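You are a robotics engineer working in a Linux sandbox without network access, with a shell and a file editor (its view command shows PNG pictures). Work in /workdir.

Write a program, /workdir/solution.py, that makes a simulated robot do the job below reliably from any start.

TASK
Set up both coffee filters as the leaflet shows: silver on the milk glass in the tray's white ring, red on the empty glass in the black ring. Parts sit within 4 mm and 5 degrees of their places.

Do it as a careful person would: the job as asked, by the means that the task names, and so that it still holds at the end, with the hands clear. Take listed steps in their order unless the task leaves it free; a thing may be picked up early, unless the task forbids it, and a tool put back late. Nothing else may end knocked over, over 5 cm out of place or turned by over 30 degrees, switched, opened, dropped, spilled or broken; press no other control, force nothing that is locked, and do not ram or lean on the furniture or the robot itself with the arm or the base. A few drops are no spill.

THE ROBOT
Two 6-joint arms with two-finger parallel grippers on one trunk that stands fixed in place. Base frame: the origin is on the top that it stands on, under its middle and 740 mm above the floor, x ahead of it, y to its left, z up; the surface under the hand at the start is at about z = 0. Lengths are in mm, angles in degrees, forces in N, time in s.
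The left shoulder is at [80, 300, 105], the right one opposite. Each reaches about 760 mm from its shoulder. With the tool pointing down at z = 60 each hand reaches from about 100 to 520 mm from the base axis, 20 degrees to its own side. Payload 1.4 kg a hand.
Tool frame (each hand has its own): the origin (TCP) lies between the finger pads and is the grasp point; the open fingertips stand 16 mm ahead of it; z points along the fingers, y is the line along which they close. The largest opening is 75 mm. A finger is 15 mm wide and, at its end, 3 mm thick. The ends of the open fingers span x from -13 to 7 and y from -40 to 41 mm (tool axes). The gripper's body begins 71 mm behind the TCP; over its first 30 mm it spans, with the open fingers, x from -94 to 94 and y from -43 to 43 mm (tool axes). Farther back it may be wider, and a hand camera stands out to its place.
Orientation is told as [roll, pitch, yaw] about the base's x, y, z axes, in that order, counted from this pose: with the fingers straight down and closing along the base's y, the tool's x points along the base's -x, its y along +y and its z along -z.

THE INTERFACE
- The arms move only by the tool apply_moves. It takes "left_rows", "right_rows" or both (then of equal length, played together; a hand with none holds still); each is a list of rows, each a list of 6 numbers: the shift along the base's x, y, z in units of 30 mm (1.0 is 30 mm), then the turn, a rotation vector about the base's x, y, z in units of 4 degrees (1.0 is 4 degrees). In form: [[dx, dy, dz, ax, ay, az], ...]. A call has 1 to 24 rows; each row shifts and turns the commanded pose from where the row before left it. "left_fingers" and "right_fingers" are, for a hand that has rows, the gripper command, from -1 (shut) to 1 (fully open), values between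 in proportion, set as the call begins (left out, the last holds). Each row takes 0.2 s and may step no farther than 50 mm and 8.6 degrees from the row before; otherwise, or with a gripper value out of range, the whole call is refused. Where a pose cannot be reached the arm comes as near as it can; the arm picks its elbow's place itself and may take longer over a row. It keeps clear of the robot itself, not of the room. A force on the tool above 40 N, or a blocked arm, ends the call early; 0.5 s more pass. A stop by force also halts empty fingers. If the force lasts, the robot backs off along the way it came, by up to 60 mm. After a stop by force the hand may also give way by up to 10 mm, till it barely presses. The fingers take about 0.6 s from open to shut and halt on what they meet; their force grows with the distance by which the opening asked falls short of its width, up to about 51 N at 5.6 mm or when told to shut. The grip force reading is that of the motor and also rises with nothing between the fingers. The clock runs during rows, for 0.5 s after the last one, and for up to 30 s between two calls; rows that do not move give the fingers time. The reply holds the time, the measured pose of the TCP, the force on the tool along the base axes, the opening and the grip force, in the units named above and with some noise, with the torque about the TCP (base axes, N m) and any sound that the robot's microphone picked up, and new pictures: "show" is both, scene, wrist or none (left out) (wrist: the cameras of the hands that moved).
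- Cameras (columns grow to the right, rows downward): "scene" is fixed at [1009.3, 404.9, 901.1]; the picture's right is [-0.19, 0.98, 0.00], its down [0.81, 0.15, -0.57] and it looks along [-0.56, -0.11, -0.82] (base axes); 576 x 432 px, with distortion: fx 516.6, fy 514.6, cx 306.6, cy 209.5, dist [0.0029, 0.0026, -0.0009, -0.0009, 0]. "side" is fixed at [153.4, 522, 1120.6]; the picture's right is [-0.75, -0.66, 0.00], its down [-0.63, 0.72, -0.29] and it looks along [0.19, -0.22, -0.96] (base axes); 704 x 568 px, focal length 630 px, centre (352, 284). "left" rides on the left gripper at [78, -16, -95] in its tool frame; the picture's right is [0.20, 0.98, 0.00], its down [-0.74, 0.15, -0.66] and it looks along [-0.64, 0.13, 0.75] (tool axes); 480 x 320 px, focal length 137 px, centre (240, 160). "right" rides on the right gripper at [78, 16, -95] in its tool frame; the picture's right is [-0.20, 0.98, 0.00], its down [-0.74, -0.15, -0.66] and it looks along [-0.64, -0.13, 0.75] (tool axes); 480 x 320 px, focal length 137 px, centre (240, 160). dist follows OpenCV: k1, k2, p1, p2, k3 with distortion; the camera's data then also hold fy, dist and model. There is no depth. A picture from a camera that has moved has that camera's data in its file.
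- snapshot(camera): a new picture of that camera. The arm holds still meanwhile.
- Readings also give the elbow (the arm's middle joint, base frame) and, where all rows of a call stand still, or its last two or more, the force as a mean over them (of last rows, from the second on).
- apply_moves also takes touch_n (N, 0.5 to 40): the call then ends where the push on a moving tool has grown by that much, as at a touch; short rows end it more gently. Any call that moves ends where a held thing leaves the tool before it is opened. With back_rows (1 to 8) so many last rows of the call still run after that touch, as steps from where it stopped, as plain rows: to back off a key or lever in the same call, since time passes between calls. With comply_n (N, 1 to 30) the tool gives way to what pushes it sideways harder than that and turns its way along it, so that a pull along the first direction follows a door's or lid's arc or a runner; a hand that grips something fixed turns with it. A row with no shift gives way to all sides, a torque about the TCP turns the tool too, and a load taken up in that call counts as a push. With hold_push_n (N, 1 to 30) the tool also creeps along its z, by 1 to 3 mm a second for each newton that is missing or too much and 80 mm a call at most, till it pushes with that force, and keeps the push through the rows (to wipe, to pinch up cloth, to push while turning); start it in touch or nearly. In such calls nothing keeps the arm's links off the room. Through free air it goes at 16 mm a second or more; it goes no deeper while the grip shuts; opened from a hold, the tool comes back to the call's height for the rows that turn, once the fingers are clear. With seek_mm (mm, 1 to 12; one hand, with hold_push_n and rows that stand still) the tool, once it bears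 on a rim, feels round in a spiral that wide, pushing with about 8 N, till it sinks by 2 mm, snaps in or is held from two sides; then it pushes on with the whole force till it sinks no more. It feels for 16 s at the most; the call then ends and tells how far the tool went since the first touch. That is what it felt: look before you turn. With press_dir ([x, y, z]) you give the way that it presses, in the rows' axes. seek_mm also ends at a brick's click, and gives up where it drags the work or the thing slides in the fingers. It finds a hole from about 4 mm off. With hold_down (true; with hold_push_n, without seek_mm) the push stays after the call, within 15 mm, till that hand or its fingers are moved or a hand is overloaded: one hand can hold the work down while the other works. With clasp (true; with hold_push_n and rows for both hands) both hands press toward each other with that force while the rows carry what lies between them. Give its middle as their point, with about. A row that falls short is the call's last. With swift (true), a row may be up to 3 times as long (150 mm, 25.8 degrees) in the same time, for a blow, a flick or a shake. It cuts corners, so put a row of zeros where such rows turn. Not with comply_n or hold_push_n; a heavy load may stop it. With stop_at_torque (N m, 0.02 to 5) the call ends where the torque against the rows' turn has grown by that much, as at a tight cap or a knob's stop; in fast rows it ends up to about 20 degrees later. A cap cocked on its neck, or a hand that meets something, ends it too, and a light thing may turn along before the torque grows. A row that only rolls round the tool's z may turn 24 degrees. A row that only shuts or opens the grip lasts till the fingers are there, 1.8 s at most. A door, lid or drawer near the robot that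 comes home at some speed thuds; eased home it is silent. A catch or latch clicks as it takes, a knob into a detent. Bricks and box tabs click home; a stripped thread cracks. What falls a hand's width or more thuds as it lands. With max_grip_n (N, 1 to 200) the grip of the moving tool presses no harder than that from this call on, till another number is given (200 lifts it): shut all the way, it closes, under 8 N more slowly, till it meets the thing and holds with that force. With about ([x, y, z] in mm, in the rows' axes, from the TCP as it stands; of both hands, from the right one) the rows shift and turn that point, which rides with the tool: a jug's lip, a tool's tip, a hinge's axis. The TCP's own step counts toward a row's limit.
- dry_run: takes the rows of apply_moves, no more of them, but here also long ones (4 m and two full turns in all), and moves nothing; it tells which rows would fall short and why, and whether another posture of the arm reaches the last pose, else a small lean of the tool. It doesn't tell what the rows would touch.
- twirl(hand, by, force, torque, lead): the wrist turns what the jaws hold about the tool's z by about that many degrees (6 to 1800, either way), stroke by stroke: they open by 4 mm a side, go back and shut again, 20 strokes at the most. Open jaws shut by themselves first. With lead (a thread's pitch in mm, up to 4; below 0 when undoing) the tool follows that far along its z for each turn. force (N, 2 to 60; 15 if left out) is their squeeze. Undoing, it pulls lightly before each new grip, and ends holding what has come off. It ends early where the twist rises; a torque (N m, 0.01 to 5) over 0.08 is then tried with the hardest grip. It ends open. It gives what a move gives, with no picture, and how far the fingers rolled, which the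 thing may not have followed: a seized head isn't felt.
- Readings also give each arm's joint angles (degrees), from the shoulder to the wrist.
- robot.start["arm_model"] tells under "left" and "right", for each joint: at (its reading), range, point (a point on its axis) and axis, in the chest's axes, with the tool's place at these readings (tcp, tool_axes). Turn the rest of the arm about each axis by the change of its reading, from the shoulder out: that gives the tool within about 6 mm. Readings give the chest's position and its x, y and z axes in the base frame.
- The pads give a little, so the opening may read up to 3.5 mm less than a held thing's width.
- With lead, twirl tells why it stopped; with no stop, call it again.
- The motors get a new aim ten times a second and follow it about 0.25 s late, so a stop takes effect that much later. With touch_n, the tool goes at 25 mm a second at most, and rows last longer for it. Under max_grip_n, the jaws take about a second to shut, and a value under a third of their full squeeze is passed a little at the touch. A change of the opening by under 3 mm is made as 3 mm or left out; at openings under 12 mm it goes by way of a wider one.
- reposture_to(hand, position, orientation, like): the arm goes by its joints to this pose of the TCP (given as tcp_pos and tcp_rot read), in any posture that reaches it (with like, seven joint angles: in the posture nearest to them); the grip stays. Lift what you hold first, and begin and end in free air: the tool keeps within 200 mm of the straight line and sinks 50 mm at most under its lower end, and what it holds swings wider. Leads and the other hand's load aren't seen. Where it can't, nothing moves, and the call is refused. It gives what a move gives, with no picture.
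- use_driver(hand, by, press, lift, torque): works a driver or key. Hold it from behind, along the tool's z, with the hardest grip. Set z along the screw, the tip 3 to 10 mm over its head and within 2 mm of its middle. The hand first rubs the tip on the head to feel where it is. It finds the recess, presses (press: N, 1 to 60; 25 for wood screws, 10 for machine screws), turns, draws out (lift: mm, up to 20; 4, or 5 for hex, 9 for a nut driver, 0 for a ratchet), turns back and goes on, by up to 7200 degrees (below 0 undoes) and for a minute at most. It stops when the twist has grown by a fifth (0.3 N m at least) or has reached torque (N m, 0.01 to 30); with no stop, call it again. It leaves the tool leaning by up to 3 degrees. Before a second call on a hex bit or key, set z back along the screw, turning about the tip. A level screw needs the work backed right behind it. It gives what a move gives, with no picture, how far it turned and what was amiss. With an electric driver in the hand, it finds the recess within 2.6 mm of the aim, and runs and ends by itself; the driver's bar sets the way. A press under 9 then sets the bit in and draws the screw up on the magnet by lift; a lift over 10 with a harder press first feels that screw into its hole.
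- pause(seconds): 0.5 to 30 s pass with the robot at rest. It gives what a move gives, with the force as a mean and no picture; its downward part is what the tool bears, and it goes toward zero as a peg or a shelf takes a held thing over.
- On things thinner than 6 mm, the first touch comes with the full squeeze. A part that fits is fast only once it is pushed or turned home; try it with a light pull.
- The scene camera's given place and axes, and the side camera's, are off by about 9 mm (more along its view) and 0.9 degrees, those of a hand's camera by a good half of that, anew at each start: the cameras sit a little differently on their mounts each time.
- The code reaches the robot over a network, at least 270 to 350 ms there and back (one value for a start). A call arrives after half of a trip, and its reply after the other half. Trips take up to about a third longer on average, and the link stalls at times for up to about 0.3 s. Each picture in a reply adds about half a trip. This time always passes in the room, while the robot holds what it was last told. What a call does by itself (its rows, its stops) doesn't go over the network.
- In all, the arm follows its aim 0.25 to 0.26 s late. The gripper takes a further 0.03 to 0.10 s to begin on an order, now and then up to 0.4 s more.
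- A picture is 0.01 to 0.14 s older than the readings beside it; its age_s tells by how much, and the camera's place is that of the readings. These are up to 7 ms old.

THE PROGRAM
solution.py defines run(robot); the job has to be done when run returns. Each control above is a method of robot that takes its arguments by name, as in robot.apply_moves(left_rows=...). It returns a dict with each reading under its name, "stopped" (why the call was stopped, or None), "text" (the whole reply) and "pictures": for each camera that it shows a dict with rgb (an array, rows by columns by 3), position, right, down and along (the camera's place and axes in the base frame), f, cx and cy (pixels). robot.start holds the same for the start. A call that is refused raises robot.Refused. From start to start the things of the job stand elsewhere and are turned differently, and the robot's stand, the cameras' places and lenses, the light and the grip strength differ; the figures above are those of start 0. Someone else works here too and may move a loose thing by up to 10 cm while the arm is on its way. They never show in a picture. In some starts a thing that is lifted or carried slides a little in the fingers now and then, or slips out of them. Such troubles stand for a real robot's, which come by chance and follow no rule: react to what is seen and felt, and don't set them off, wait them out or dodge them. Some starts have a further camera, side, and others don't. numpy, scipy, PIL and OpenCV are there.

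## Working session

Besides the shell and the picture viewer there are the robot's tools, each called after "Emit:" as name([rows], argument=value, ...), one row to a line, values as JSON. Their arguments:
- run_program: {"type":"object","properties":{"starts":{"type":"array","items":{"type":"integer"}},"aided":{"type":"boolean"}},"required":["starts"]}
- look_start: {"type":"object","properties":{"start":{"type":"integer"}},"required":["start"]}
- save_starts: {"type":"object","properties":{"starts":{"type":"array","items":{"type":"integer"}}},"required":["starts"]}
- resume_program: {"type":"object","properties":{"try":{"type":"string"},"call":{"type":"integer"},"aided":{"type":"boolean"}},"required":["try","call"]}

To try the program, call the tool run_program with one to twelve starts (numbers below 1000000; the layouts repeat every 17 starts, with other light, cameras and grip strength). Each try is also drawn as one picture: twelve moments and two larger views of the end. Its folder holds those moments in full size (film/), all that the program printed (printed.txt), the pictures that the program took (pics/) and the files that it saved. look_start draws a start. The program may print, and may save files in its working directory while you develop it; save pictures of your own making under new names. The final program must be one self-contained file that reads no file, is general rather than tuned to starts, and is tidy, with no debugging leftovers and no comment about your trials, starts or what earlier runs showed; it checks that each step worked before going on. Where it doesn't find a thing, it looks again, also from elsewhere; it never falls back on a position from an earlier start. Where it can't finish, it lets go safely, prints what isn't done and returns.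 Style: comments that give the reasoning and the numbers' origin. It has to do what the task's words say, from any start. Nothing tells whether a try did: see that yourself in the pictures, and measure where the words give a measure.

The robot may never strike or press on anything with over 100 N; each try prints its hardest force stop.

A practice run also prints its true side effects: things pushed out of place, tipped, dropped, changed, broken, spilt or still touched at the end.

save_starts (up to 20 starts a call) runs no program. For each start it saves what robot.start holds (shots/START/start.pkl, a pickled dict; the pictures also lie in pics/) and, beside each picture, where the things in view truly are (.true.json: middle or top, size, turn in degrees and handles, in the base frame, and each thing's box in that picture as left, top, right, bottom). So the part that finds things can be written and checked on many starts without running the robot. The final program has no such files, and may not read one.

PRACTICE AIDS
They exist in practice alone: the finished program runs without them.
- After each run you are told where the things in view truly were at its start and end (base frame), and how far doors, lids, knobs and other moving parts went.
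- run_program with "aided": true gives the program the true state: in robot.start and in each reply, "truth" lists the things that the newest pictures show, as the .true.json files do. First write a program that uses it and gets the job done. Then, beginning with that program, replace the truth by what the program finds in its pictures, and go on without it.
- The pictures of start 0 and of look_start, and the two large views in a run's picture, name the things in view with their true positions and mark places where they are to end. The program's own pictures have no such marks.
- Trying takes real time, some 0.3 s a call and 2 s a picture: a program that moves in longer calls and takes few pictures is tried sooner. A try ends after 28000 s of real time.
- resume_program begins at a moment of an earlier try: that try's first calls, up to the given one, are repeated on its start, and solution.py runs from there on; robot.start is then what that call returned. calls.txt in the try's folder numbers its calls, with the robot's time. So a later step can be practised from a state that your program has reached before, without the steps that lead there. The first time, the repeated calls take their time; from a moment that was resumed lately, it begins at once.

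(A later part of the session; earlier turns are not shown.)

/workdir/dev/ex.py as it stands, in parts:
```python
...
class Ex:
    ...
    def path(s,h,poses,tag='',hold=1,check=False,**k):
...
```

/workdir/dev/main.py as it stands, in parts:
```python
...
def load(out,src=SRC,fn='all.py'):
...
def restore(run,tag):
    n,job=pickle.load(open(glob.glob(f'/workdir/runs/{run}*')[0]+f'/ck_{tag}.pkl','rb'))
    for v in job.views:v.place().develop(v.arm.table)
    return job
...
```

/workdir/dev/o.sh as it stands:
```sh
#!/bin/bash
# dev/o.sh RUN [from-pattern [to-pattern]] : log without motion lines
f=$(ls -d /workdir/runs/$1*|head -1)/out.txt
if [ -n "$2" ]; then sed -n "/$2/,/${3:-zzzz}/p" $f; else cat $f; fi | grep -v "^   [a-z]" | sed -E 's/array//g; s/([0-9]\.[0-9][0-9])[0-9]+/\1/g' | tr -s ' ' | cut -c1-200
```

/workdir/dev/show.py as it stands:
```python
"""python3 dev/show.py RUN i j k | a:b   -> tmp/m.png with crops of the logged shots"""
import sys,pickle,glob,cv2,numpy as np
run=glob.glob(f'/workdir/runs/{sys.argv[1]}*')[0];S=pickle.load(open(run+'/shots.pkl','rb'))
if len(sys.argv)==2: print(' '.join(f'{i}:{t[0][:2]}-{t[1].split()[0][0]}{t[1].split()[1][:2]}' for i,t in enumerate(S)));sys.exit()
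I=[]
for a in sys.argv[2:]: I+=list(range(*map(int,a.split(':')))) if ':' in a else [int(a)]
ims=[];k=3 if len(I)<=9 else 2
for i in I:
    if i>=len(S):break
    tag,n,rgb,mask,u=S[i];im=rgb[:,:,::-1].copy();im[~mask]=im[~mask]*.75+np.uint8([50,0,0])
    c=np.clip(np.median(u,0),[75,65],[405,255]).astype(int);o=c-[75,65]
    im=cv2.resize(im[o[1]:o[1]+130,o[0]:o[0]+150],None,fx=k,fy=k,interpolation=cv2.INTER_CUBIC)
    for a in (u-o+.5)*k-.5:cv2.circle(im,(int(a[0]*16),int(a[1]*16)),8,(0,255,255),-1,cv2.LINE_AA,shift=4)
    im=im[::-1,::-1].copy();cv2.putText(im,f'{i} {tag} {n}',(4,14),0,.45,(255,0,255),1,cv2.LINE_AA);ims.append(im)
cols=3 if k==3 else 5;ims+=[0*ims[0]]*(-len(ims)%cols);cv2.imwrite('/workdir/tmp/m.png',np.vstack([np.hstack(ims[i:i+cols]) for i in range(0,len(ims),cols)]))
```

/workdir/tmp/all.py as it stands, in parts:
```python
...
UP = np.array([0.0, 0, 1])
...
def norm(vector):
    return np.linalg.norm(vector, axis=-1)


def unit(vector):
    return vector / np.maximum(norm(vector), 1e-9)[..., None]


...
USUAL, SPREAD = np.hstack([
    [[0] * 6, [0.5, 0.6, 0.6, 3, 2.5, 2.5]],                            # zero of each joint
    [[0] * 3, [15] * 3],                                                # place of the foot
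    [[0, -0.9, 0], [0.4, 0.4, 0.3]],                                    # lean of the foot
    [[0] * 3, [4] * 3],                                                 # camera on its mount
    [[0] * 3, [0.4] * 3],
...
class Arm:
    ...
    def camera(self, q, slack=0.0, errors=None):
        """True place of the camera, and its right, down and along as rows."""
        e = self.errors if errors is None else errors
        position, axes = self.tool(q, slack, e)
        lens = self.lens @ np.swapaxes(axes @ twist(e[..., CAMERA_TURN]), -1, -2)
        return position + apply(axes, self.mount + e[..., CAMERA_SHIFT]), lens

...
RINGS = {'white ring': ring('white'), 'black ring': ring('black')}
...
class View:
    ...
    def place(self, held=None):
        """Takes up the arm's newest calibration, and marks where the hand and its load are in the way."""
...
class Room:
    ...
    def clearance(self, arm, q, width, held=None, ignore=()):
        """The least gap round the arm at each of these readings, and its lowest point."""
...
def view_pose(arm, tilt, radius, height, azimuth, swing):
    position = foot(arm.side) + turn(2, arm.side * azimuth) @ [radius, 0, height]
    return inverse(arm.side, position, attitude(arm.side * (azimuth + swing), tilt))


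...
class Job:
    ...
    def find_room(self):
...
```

```bash
cd /workdir; cp -r src tmp/src_012; for r in 012_start7 012_start9; do dev/o.sh $r | grep "MOUNT\|SETBACK\|PLACED\|STAGE\|MOVED\|SEARCH\|cpu\| track" | cut -c1-150; done; for r in 012_start7 012_start9; do grep "glide" runs/$r/out.txt | sed 's/.*mm \[//; s/\]//' | python3 -c "
import sys,numpy as np
E=np.loadtxt(sys.stdin);print(np.percentile(np.hypot(*E[:,:2].T),[50,90,100]),np.percentile(abs(E[:,2]),[50,90,100]))"; done
```

```text
MOUNT milk glass 216.8 left tilt 15 0 gap 36.27 2.85 [48.66 46.27 51.48 65.65 87.5 1.36]
PLACED milk glass base [-0.73 -0.18 0.81] ring [-0.73 -0.18 0.81] high 0.83 lean 0.28 3
MOUNT empty glass 349.5 left tilt 10 0 gap 36.41 2.23 [21.48 24.67 86.41 57.57 87.76 1.29]
PLACED empty glass base [ 1.44 -0.75 0.24] ring [ 1.44 -0.75 0.24] high 0.13 lean 0.53 3
MOUNT silver saucer 431.2 left tilt 10 0 gap 21.78 2.59 [-81.55 -13.15 136.76 44.67 88.57 1.41]
PLACED silver saucer base [-0.22 0.8 75.01] ring [-0.64 0.38 74.97] high -0.03 lean 0.16 3
MOUNT red saucer 520.9 left tilt 10 0 gap 21.42 2.69 [68.03 32.65 82.5 53.09 87.38 1.15]
PLACED red saucer base [-0.67 -0.05 74.96] ring [ 1.08 -0.81 75.17] high 0.12 lean 0.26 3
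MOUNT silver chamber 600.6 left tilt 10 0 gap 36.37 1.87 [-26.56 7.37 113.84 47.4 88.36 1.44]
MOVED silver chamber [322. 431.14 -0.03] [281.93 368.46 -0. ] 0.77 1.0
MOUNT silver chamber 612.4 left tilt 10 0 gap 35.59 1.9 [-17.02 -5.65 127.18 47.21 88.28 1.51]
PLACED silver chamber base [-0.52 -0.11 8.73] ring [-0.66 0.08 83.57] high -0.12 lean 0.2 3
MOUNT red chamber 676.6 right tilt 25 0 gap 35.91 3.96 [ 2.34 24.58 93.79 36.73 90.24 -0.92]
PLACED red chamber base [-2.3 -1.82 11.42] ring [-1.14 -2.93 86.25] high 2.49 lean 0.25 3
MOUNT silver tamper 771.8 right tilt 10 0 gap 36.99 101.72 [ 26.43 -24.23 140.33 56.08 95.56 34.54]
STAGE silver tamper [125. -25. 0.] 29.2 [ 76.43 4.53 116.01 49.19 87.89 -10.94]
MOUNT silver tamper 835.7 left tilt 10 0 gap 32.28 2.06 [ 78. 15.19 103.75 49.39 88.94 10.49]
PLACED silver tamper base [-0.86 -0.83 15.61] ring [-1.73 -0.77 99.12] high -0.97 lean 0.4 3
MOUNT red tamper 961.2 left tilt 10 0 gap 27.56 2.72 [-39.32 -29.41 143.05 57.12 94.43 37.78]
PLACED red tamper base [-0.14 -0.19 16.07] ring [-0.16 -1.46 99.97] high -0.23 lean 3.41 3
MOUNT silver lid 1057.9 left tilt 10 0 gap 24.59 2.35 [ 6.06 19.25 101.48 48.48 84.67 -17.79]
PLACED silver lid base [-0.58 0.57 46.28] ring [ -1.22 0.62 129.93] high 1.25 lean 0.44 3
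MOUNT red lid 1116.6 right tilt 25 0 gap 25.78 4.38 [ 0.49 -20.96 143.45 33.31 94.93 9.43]
STAGE red lid [400. 100. 0.] 25.82 [48.89 46.36 60.07 48.47 89.31 -1.03]
MOUNT red lid 1187.7 left tilt 10 0 gap 26.24 2.13 [30.49 29.01 87.42 52.27 85.98 -8.4 ]
PLACED red lid base [-0.69 -0.35 45.56] ring [ -0.83 -1.6 129.38] high 0.54 lean 0.15 3
cpu 81.95
MOUNT milk glass 217.1 right tilt 10 0 gap 24.67 3.38 [-65.14 -31.19 138.76 62.44 96.67 35.63]
PLACED milk glass base [-2.36 0.42 -0.93] ring [-2.36 0.42 -0.93] high -0.69 lean 0.18 3
MOUNT empty glass 327.4 left tilt 35 0 gap 35.23 5.39 [ 0.35 1.83 120.97 23.37 87.87 -2.34]
PLACED empty glass base [ 0.76 0.19 -2.84] ring [ 0.76 0.19 -2.84] high -2.96 lean 2.32 3
MOUNT silver saucer 447.4 right tilt 10 0 gap 21.57 2.54 [ 55.51 12.03 111.87 44.13 89.43 1.19]
PLACED silver saucer base [ 0.18 0.53 75.64] ring [-2.51 0.93 75.53] high 0.72 lean 0.1 3
MOUNT red saucer 533.7 right tilt 10 0 gap 21.67 2.88 [-60.36 26.51 91.73 49.57 90.93 0.19]
PLACED red saucer base [-0.85 -0.45 75.04] ring [-0.96 1. 74.88] high -0.21 lean 0.12 3
MOUNT silver chamber 603.2 right tilt 20 0 gap 36.19 3.09 [35.83 46.42 57.03 54.59 89.65 1.03]
PLACED silver chamber base [ 0.77 -0.86 8.52] ring [-1.32 -0.16 83.5 ] high -0.03 lean 0.02 3
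MOUNT red chamber 669.8 right tilt 10 0 gap 36.63 1.88 [-44.18 6.94 114.1 47.13 90.79 0.26]
PLACED red chamber base [-0.58 -0.49 9.97] ring [-1.62 0.51 84.79] high 1.0 lean 0.52 3
MOUNT silver tamper 735.0 right tilt 10 0 gap 35.65 1.7 [ 69.52 -11.68 131.59 48.03 89.31 1.44]
PLACED silver tamper base [-0.68 -0.16 16.85] ring [ -2.28 -0.38 100.26] high 0.34 lean 2.06 3
MOUNT red tamper 822.9 right tilt 5 0 gap 14.98 6.38 [82.85 41.43 63.78 71.2 94. 77.28]
PLACED red tamper base [ 0.18 -0.24 16.72] ring [ -1.35 0.24 100.8 ] high 0.55 lean 0.31 3
MOUNT silver lid 917.1 right tilt 35 0 gap 25.77 5.21 [74.05 64.07 29.96 48.35 89.54 1.48]
PLACED silver lid base [-0.67 0.3 46.38] ring [ -2.54 -0.06 129.89] high 1.36 lean 0.4 3
MOUNT red lid 980.7 right tilt 10 0 gap 26.16 2.13 [-28.3 25.46 92.82 50.02 90.61 0.46]
PLACED red lid base [-1. -0.53 45.7 ] ring [ -2.42 -0.33 129.86] high 0.93 lean 0.22 3
cpu 77.41
[0.93139665 1.94169379 5.69825412] [0.695 1.863 5.6  ]
[0.8        2.04141897 3.86627728] [0.77  2.648 7.88 ]
```

View /workdir/runs/012_start7/film.png

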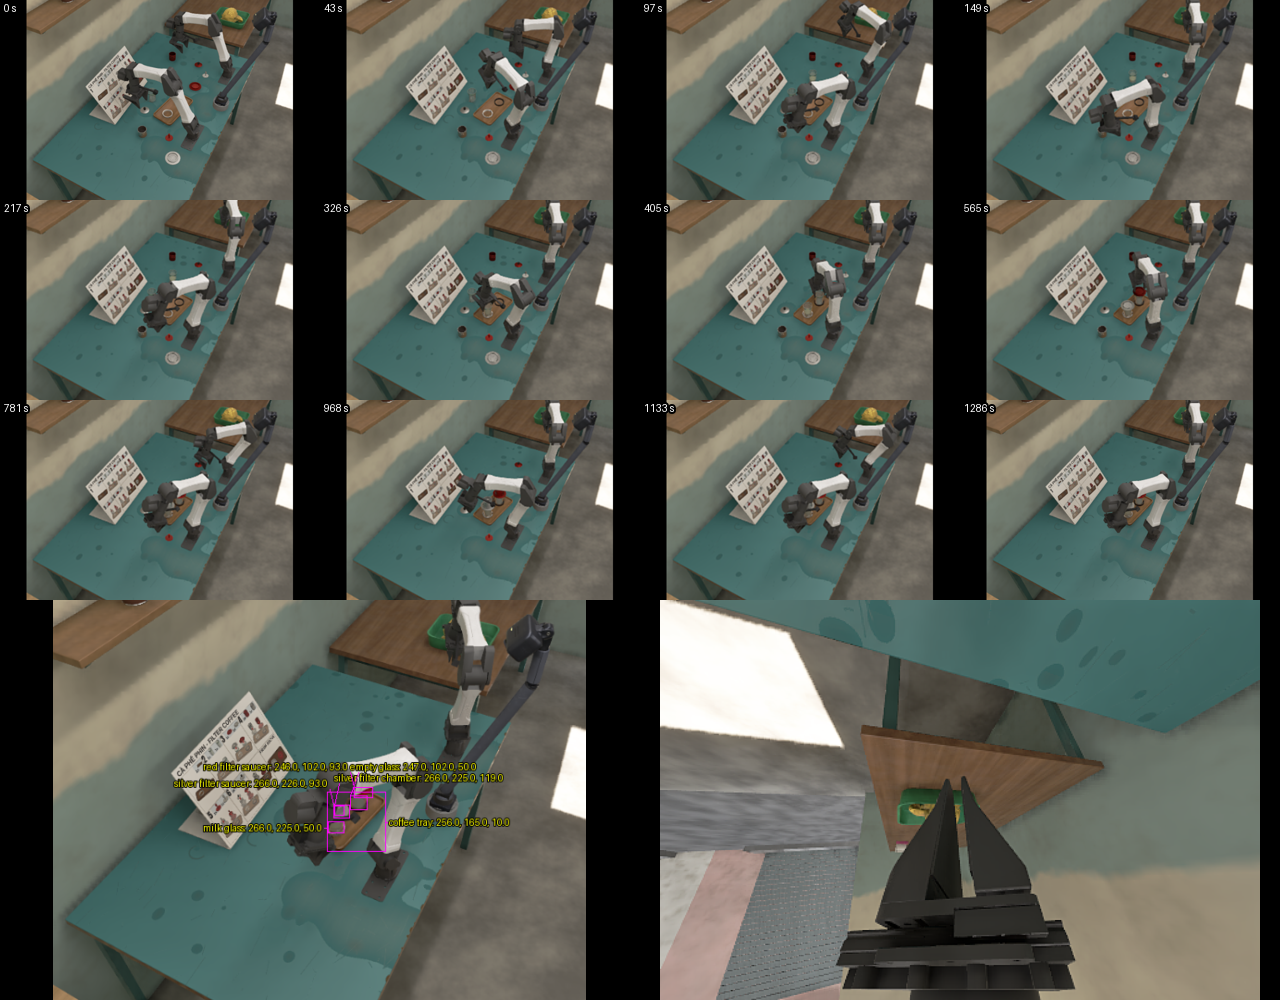

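```bash
cd /workdir; python3 dev/show.py 012_start7 | fold -w 4000; python3 dev/show.py 012_start9
```

```text
0:lo-mgl 1:lo-mgl 2:sh-mgl 3:lo-wri 4:en-wri 5:do-wri 6:in-mgl 7:in-mgl 8:in-mgl 9:lo-egl 10:lo-egl 11:sh-egl 12:lo-bri 13:en-bri 14:do-bri 15:in-egl 16:in-egl 17:in-egl 18:lo-ssa 19:lo-ssa 20:sh-ssa 21:lo-mgl 22:en-mgl 23:do-mgl 24:in-ssa 25:in-ssa 26:in-ssa 27:lo-rsa 28:lo-rsa 29:sh-rsa 30:lo-egl 31:en-egl 32:do-egl 33:in-rsa 34:in-rsa 35:in-rsa 36:lo-sch 37:lo-sch 38:sh-sch 39:lo-ssa 40:en-ssa 41:do-ssa 42:in-sch 43:in-sch 44:in-sch 45:lo-rch 46:lo-rch 47:sh-rch 48:lo-rsa 49:en-rsa 50:do-rsa 51:in-rch 52:in-rch 53:in-rch 54:lo-sta 55:lo-sta 56:sh-sta 57:lo-sta 58:lo-sta 59:sh-sta 60:lo-sch 61:en-sch 62:do-sch 63:in-sta 64:in-sta 65:in-sta 66:lo-rta 67:lo-rta 68:sh-rta 69:lo-rch 70:en-rch 71:do-rch 72:in-rta 73:in-rta 74:in-rta 75:lo-sli 76:lo-sli 77:sh-sli 78:lo-sch 79:en-sch 80:do-sch 81:in-sli 82:in-sli 83:in-sli 84:lo-rli 85:lo-rli 86:sh-rli 87:lo-rli 88:lo-rli 89:sh-rli 90:lo-rch 91:en-rch 92:do-rch 93:in-rli 94:in-rli 95:in-rli
0:lo-mgl 1:lo-mgl 2:sh-mgl 3:lo-wri 4:en-wri 5:do-wri 6:in-mgl 7:in-mgl 8:in-mgl 9:lo-egl 10:lo-egl 11:sh-egl 12:lo-bri 13:en-bri 14:do-bri 15:in-egl 16:in-egl 17:in-egl 18:lo-ssa 19:lo-ssa 20:sh-ssa 21:lo-mgl 22:en-mgl 23:do-mgl 24:in-ssa 25:in-ssa 26:in-ssa 27:lo-rsa 28:lo-rsa 29:sh-rsa 30:lo-egl 31:en-egl 32:do-egl 33:in-rsa 34:in-rsa 35:in-rsa 36:lo-sch 37:lo-sch 38:sh-sch 39:lo-ssa 40:en-ssa 41:do-ssa 42:in-sch 43:in-sch 44:in-sch 45:lo-rch 46:lo-rch 47:sh-rch 48:lo-rsa 49:en-rsa 50:do-rsa 51:in-rch 52:in-rch 53:in-rch 54:lo-sta 55:lo-sta 56:sh-sta 57:lo-sch 58:en-sch 59:do-sch 60:in-sta 61:in-sta 62:in-sta 63:lo-rta 64:lo-rta 65:sh-rta 66:lo-rch 67:en-rch 68:do-rch 69:in-rta 70:in-rta 71:in-rta 72:lo-sli 73:lo-sli 74:sh-sli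 75:lo-sch 76:en-sch 77:do-sch 78:in-sli 79:in-sli 80:in-sli 81:lo-rli 82:lo-rli 83:sh-rli 84:lo-rch 85:en-rch 86:do-rch 87:in-rli 88:in-rli 89:in-rli
```

```bash
cd /workdir; python3 dev/show.py 012_start7 51 52 53 60:66 72 73 74 76 78 79 80 81 82 83 91; dev/o.sh 012_start7 "MOUNT red chamber" "PLACED" | head -22; dev/o.sh 012_start9 "MOUNT empty" "PLACED"
```

```text
MOUNT red chamber 676.6 right tilt 25 0 gap 35.91 3.96 [ 2.34 24.58 93.79 36.73 90.24 -0.92]
 locate red chamber [ 490.2 -280.38 0.05] [-1.56 -0.12 1.28] 0.92 1.0 -> [-0.34 -0.25 0.03]
 locate red chamber [ 489.82 -280.32 0.09] [-0.93 0.18 0.85] 0.98 0.98 -> [0.05 0.06 0.17]
 lowered [-0.28 -0.67 -0.04]
 shut 50.8
 held [-0.55 -0.17 0.35] bias [-0.06 -0.02 0.06] 0.98 0.66
 match [0 0] [0.87 0.97 0.86]
 match [0 0] [0.69 0.77 0.69]
 locate red saucer [241.68 106.49 83.77] [-0.7 -0.79 0.81] 0.83 0.8 -> [-0.32 -0.43 -0. ]
 match [0 0] [0.74 0.81 0.73]
 lowered [-0.63 0.02 -0.12]
 lowered [-0.14 -0.11 1.38]
 inspect [-0.66 -1.25 1.38] [0.4 0.06] 0.88 1.0
 inspect [-1.19 -1.43 1.67] [0.06 0.01] 0.86 1.0
 inspect [-0.28 -2.22 1.51] [0.24 0.16] 0.9 1.0
PLACED red chamber base [-2.3 -1.82 11.42] ring [-1.14 -2.93 86.25] high 2.49 lean 0.25 3
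MOUNT empty glass 327.4 left tilt 35 0 gap 35.23 5.39 [ 0.35 1.83 120.97 23.37 87.87 -2.34]
 locate empty glass [417.71 295.01 0.03] [-1.66 0.06 0.95] 0.79 1.0 -> [-0.26 0.21 0.04]
 locate empty glass [417.65 295.04 0.03] [ 0.57 -0.42 -0.03] 0.68 0.92 -> [ 0.28 -0.44 0.06]
 lowered [-0.13 0.28 0.54]
 shut 55.4
 held [-0.42 -0.7 0.64] bias [ 1.03 -0.25 -1.46] 0.69 0.58
 match [0 0] [0.67 0.77 0.67]
 match [0 0] [0.53 0.61 0.55]
 locate black ring [ 323.93 -194.73 8.88] [-0.01 -0.4 0.16] 0.88 0.65 -> [ 0.02 -0.42 0.07]
 match [0 0] [0.54 0.62 0.55]
 lowered [ 0.24 0.5 -0.34]
 lowered [ 0.4 -0.61 0.48]
 inspect [ 0.63 0.47 -3.61] [ 2.46 -3.38] 0.78 1.0
 inspect [ 0.71 0.06 -4.23] [-0.06 -2.88] 0.78 1.0
 inspect [-1.47 1.33 0.27] [ 0.21 -0.18] 0.8 1.0
PLACED empty glass base [ 0.76 0.19 -2.84] ring [ 0.76 0.19 -2.84] high -2.96 lean 2.32 3
```

View /workdir/tmp/m.png

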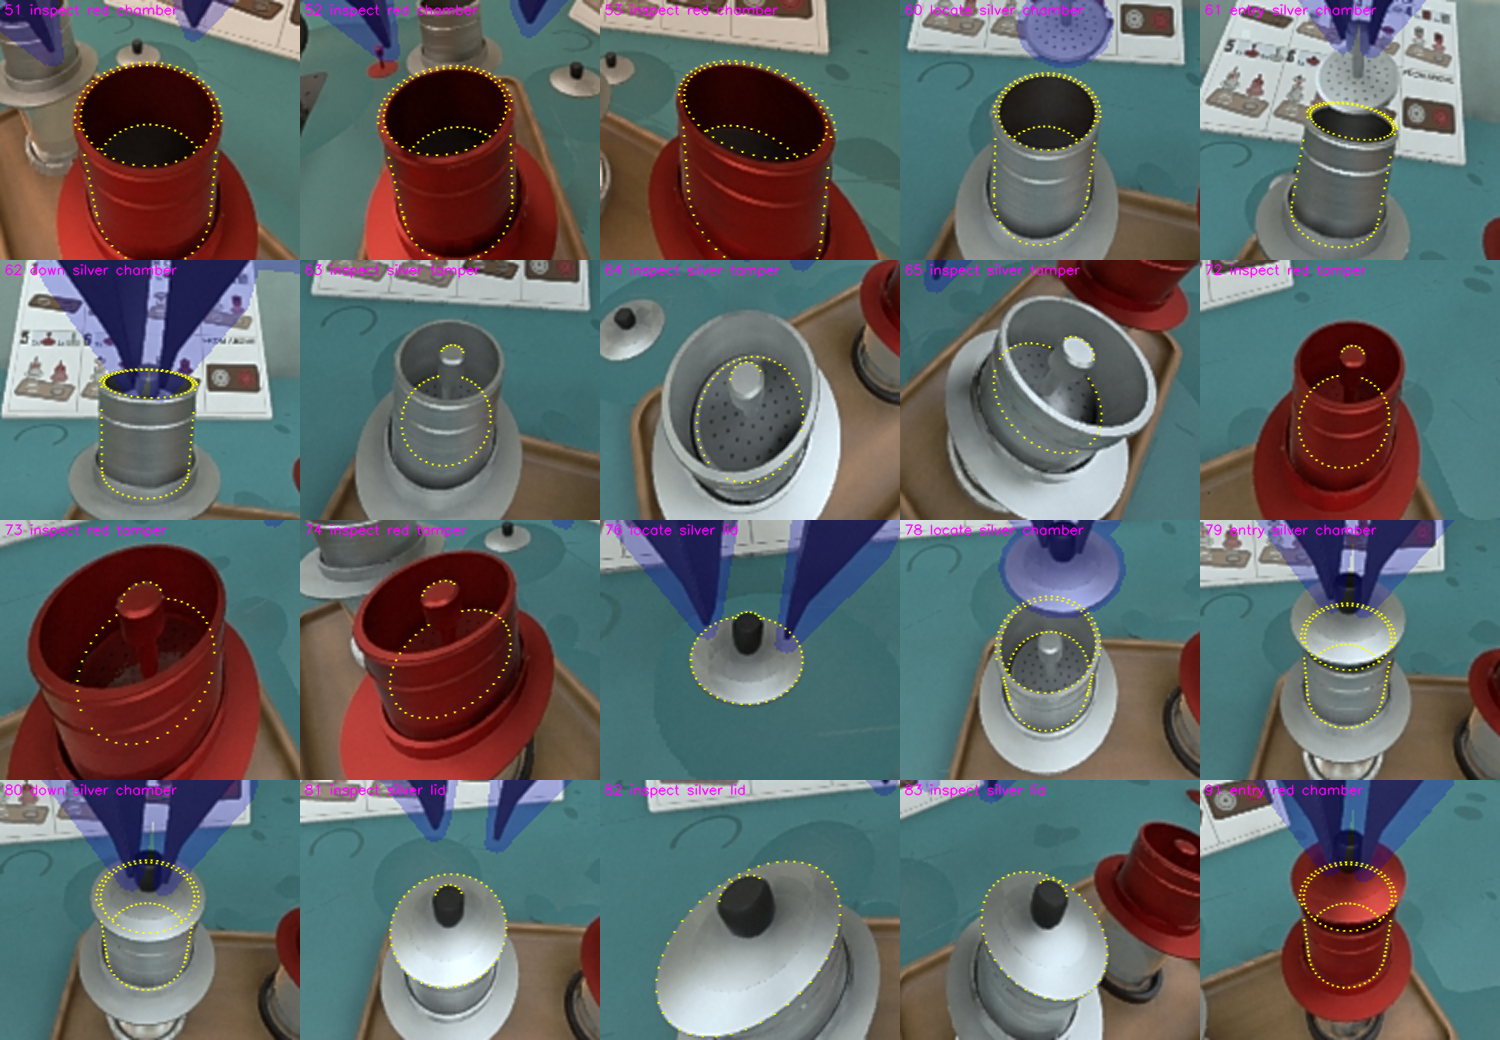

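```bash
cd /workdir; dev/o.sh 012_start9 "MOUNT milk" "PLACED" | grep -v match; dev/o.sh 012_start7 | grep "locate.*ring"; cat > tmp/rings.py <<'E'
import sys;sys.path.insert(0,'/workdir/dev')
import main,pickle,glob
G=main.load(sys.stdout,fn='/workdir/tmp/all.py');globals().update(G)
for run in sys.argv[1:]:
  for tag in ('milk_glass','empty_glass','silver_saucer','end'):
    n,job=pickle.load(open(f'runs/{run}/ck_{tag}.pkl','rb'));M=job.marks
    print(run,tag,'ring gap',norm(M['white ring'].place-M['black ring'].place).round(2),[(len(M[r].sightings),M[r].place,round(min(norm(s[3]) for s in M[r].sightings))) for r in RINGS],M['milk glass'].place-M['white ring'].place,M['empty glass'].place-M['black ring'].place)
E
python3 tmp/rings.py 012_start7 012_start9 | sed 's/array//g' | tr -s ' '
```

```text
MOUNT milk glass 217.1 right tilt 10 0 gap 24.67 3.38 [-65.14 -31.19 138.76 62.44 96.67 35.63]
 locate milk glass [ 126.76 -418.03 0.06] [-0.26 -0.68 0.69] 0.7 1.0 -> [-0.37 -1.03 0.11]
 locate milk glass [ 126.79 -417.59 0.1 ] [-0.08 0.47 0.63] 0.72 0.91 -> [-0.24 -0.03 0.09]
 lowered [-0.41 -0.59 -0.03]
 shut 55.6
 held [ 0.83 0.06 -0.12] bias [ 0.55 0.09 -0.8 ] 0.68 0.67
 locate white ring [ 363.13 -313.81 9.24] [-3.16 0.28 1.76] 0.96 0.58 -> [-2.29 0.11 -0.01]
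 lowered [-0.13 -0.09 0.11]
 lowered [-0.16 0.07 0.74]
 inspect [-0.73 0.79 0.71] [-0. 0.03] 0.7 1.0
 inspect [0.1 1.11 0.25] [-0.19 0.4 ] 0.78 1.0
 inspect [-1.39 -0.02 0.68] [0.12 0.12] 0.72 1.0
PLACED milk glass base [-2.36 0.42 -0.93] ring [-2.36 0.42 -0.93] high -0.69 lean 0.18 3
 locate white ring [261.71 230.06 9.02] [-0.72 -0.19 3.23] 0.97 0.54 -> [ 0.83 -0.39 0.14]
 locate black ring [240.61 107.83 8.9 ] [ 0.12 -0.73 1.42] 0.91 0.55 -> [ 0.56 -1.02 0.08]
012_start7 milk_glass ring gap 124.28 [(8, ([262.03, 229.99, 9.06]), 239), (13, ([241.06, 107.5 , 9.08]), 239)] [ 114.19 -293.03 -9.06] [171. 52.49 -9.11]
012_start7 empty_glass ring gap 124.06 [(8, ([261.51, 230. , 9.02]), 239), (16, ([240.74, 107.69, 8.91]), 231)] [-0.61 -0.18 0.11] [170.45 52.5 -8.89]
012_start7 silver_saucer ring gap 124.08 [(8, ([261.3 , 230.06, 8.99]), 239), (16, ([240.59, 107.72, 8.91]), 231)] [-0.44 -0.45 0.02] [ 1.51 -0.8 0.16]
012_start7 end ring gap 123.98 [(8, ([260.86, 229.13, 8.98]), 239), (16, ([240.15, 106.89, 8.85]), 231)] [-0.21 -0.42 -0.16] [ 1.73 -0.95 0.09]
012_start9 milk_glass ring gap 125.51 [(7, ([ 363.82, -314.23, 9.26]), 292), (11, ([ 324.56, -195.02, 8.88]), 262)] [-236.78 -103.98 -9.21] [ 94.14 490.05 -8.84]
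012_start9 empty_glass ring gap 125.28 [(7, ([ 363.31, -313.69, 9.22]), 292), (14, ([ 324.16, -194.69, 8.84]), 209)] [-2.5 0.44 -0.3 ] [ 93.97 489.34 -8.81]
012_start9 silver_saucer ring gap 125.29 [(7, ([ 363.3 , -313.82, 9.19]), 292), (15, ([ 324.09, -194.83, 8.93]), 180)] [-2.6 0.35 -0.12] [ 0.29 1.69 -0.08]
012_start9 end ring gap 125.18 [(7, ([ 363.45, -313.9 , 9.14]), 292), (15, ([ 324.27, -195. , 8.73]), 180)] [-2.54 0.24 -0.17] [-0.15 1.36 -0.13]
```

```bash
cd /workdir; cat > dev/bias.py <<'E'
"""per-shape residuals of close sightings: depth ratio (%), and image-down offset (mm)"""
import sys;sys.path.insert(0,'/workdir/dev')
import main,pickle,glob,collections
G=main.load(sys.stdout,fn='/workdir/tmp/all.py');globals().update(G)
R=collections.defaultdict(list)
for pat in sys.argv[1:]:
  for f in glob.glob(f'/workdir/runs/{pat}*/ck_end.pkl'):
    n,job=pickle.load(open(f,'rb'))
    for m in [*job.marks.values(),*job.retired]:
        if len(m.sightings)<3:continue
        for arm,q,slack,seen,scale in m.sightings:
            eye,lens=arm.camera(q,slack);pred=lens@(m.middle-eye);d=norm(pred)
            up=unit(lens@UP-unit(pred)*(unit(pred)@(lens@UP)))
            R[m.name+('*' if m.seat else ''),int(d>220)+int(d>350)].append((100*(norm(seen)/d-1),(seen*d/norm(seen)-pred)@up,m.place[2]-m.level))
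for n in sorted({k[0] for k in R}):
    print(f'{n:17s}',' | '.join(f'{len(R[n,k]):3d} {np.median(R[n,k],0)} sd {np.std(R[n,k],0)[:2]}' if R[n,k] else '-' for k in range(3)))
E
python3 dev/bias.py 012
```

```text
black ring          4 [ 0.19  0.17 -0.27] sd [0.3  0.16] |  19 [ 0.6   0.05 -0.15] sd [1.16 0.51] |   8 [ 1.54 -0.01 -0.15] sd [0.8  0.46]
empty glass         4 [-0.83  0.06  0.1 ] sd [0.9  0.14] |  13 [ 0.33 -0.24  0.06] sd [0.92 0.6 ] |   7 [0.7  0.33 0.06] sd [1.64 1.29]
empty glass*       11 [-0.19 -0.03 -0.06] sd [1.92 0.41] |   1 [-1.1  -0.03 -0.06] sd [0. 0.] | -
milk glass          4 [-0.3   0.11  0.03] sd [0.35 0.47] |   9 [-0.31 -0.06 -0.05] sd [0.91 0.29] |   9 [ 0.41 -0.07 -0.05] sd [1.24 0.54]
milk glass*        10 [-0.41 -0.05 -0.18] sd [0.17 0.2 ] |   3 [-0.65  0.2  -0.04] sd [0.27 0.15] | -
red chamber         4 [-0.76 -0.29  0.14] sd [0.11 0.2 ] |  12 [1.17 0.02 0.14] sd [0.87 0.33] |  14 [1.97 0.19 0.14] sd [1.01 0.33]
red chamber*       24 [-0.01  0.08  0.16] sd [0.66 0.25] |   2 [ 0.26 -0.04  0.06] sd [0.3  0.17] |   2 [-0.35 -0.26  0.16] sd [0.85 0.19]
red lid             9 [ 0.08 -0.04 -0.38] sd [0.66 0.17] |  24 [ 1.19 -0.12 -0.38] sd [0.63 0.46] |  25 [ 0.88 -0.05 -0.38] sd [0.92 0.47]
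red lid*            6 [0.15 0.08 0.24] sd [0.27 0.15] | - | -
red saucer          4 [ 0.64 -0.13 -0.29] sd [0.29 0.16] |  10 [ 1.36 -0.02 -0.45] sd [0.72 0.23] |   9 [ 1.23 -0.01 -0.45] sd [0.78 0.23]
red saucer*        11 [ 0.29 -0.03 -0.25] sd [0.19 0.14] |   2 [ 1.11 -0.31 -0.36] sd [0.04 0.01] | -
red tamper          4 [1.75 0.17 0.04] sd [0.69 0.2 ] |  11 [0.92 0.13 0.14] sd [1.21 0.35] |  10 [ 2.57 -0.09  0.14] sd [0.83 0.36]
silver chamber      5 [-0.12  0.02  0.04] sd [0.13 0.22] |  13 [0.41 0.03 0.06] sd [0.89 0.34] |  26 [ 1.47 -0.04  0.07] sd [0.73 0.35]
silver chamber*    20 [-0.77 -0.02 -0.24] sd [0.97 0.49] |   4 [-0.57 -0.17 -0.1 ] sd [0.61 0.24] | -
silver lid          5 [0.05 0.01 0.42] sd [0.81 0.34] |  27 [0.25 0.05 0.42] sd [0.8  0.31] |   9 [0.33 0.07 0.42] sd [0.68 0.28]
silver lid*        10 [-0.22  0.13  0.89] sd [0.35 0.32] |   1 [0.56 0.6  0.5 ] sd [0. 0.] | -
silver saucer       4 [ 0.14  0.16 -0.15] sd [0.32 0.1 ] |   8 [ 0.68  0.02 -0.33] sd [0.63 0.4 ] |   5 [ 1.22 -0.68 -0.33] sd [0.84 0.61]
silver saucer*     11 [-0.37  0.02  0.04] sd [0.55 0.19] | - | -
silver tamper       9 [1.27 0.24 0.02] sd [1.35 0.25] |  11 [-0.8  -0.03  0.62] sd [1.68 0.3 ] |  11 [5.28 0.43 0.62] sd [2.25 0.64]
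white ring        - |  11 [-0.39  0.26 -0.02] sd [2.31 0.75] |   4 [ 0.5  -0.96  0.14] sd [0.68 0.55]
```

```bash
cd /workdir; cat > tmp/park.py <<'E'
import sys;sys.path.insert(0,'/workdir/dev')
import main,pickle,glob
G=main.load(sys.stdout,fn='/workdir/tmp/all.py');globals().update(G)
job=main.restore('012_start7','milk_glass');R=job.room;print(R.leaflet,R.wall)
for a in job.arms:
    print(a.name,R.parking[a],R.clearance(a,np.array([view_pose(a,25,235,230,z,0) for z in range(-15,91,15)]),8)[0])
job.views=job.views[:12]
for a in job.arms:a.errors=USUAL.copy()
for v in job.views:v.place();v.kept={}
job.find_room();print(R.leaflet,R.wall)
for a in job.arms:
    print(a.name,R.parking[a],R.clearance(a,np.array([view_pose(a,25,235,230,z,0) for z in range(-15,91,15)]),8)[0])
print(view_pose(a,25,235,230,0,0),view_pose(a,20,170,200,0,0),view_pose(a,40,260,290,0,0),view_pose(a,50,230,300,0,0))
E
python3 tmp/park.py; grep "^survey" runs/012*/out.txt | cut -c1-400
```

```text
[618.  242.    3.5] (array([1.  , 0.01, 0.  ]), 790.0882900442643)
left [-60.   -16.41  94.78  76.62  90.     0.  ] [147.99 148.09 148.16 148.19 148.18 148.14 148.05 147.94]
right [-60.   -16.41  94.78  76.62  90.     0.  ] [148.83 148.91 148.99 149.08 149.16 149.24 149.32 149.38]
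[622. 244.   4.] (array([1.  , 0.02, 0.  ]), 796.1636535579726)
left [-60.   -16.41  94.78  76.62  90.     0.  ] [149.11 149.55 149.97 150.36 150.67 150.9  151.02 151.03]
right [-60.   -16.41  94.78  76.62  90.     0.  ] [153.72 154.18 154.66 155.13 155.57 155.94 156.22 156.39]
[  0.   -16.41  94.78  76.62  90.    -0.  ] [  0.   -27.46 107.47  79.99  90.    -0.  ] [  0.   -18.86  86.83  72.04  90.    -0.  ] [  0.   -32.25  96.67  65.58  90.    -0.  ]
runs/012_start7/out.txt:survey 34 [618.  242.    3.5] (array([1.  , 0.01, 0.  ]), 790.0882900442643) {'silver tamper': 0.94, 'red chamber': 0.94, 'white ring': 0.93, 'red tamper': 0.92, 'red lid': 0.92, 'silver lid': 0.92, 'black ring': 0.9, 'red saucer': 0.86, 'silver chamber': 0.84, 'silver saucer': 0.82, 'milk glass': 0.76, 'empty glass': 0.71}
runs/012_start9/out.txt:survey 34 [646. -58.  -1.] (array([1., 0., 0.]), 786.0) {'silver lid': 0.95, 'red chamber': 0.95, 'silver tamper': 0.93, 'red lid': 0.93, 'red tamper': 0.91, 'white ring': 0.89, 'black ring': 0.89, 'silver chamber': 0.87, 'red saucer': 0.85, 'silver saucer': 0.84, 'empty glass': 0.7, 'milk glass': 0.64}
```

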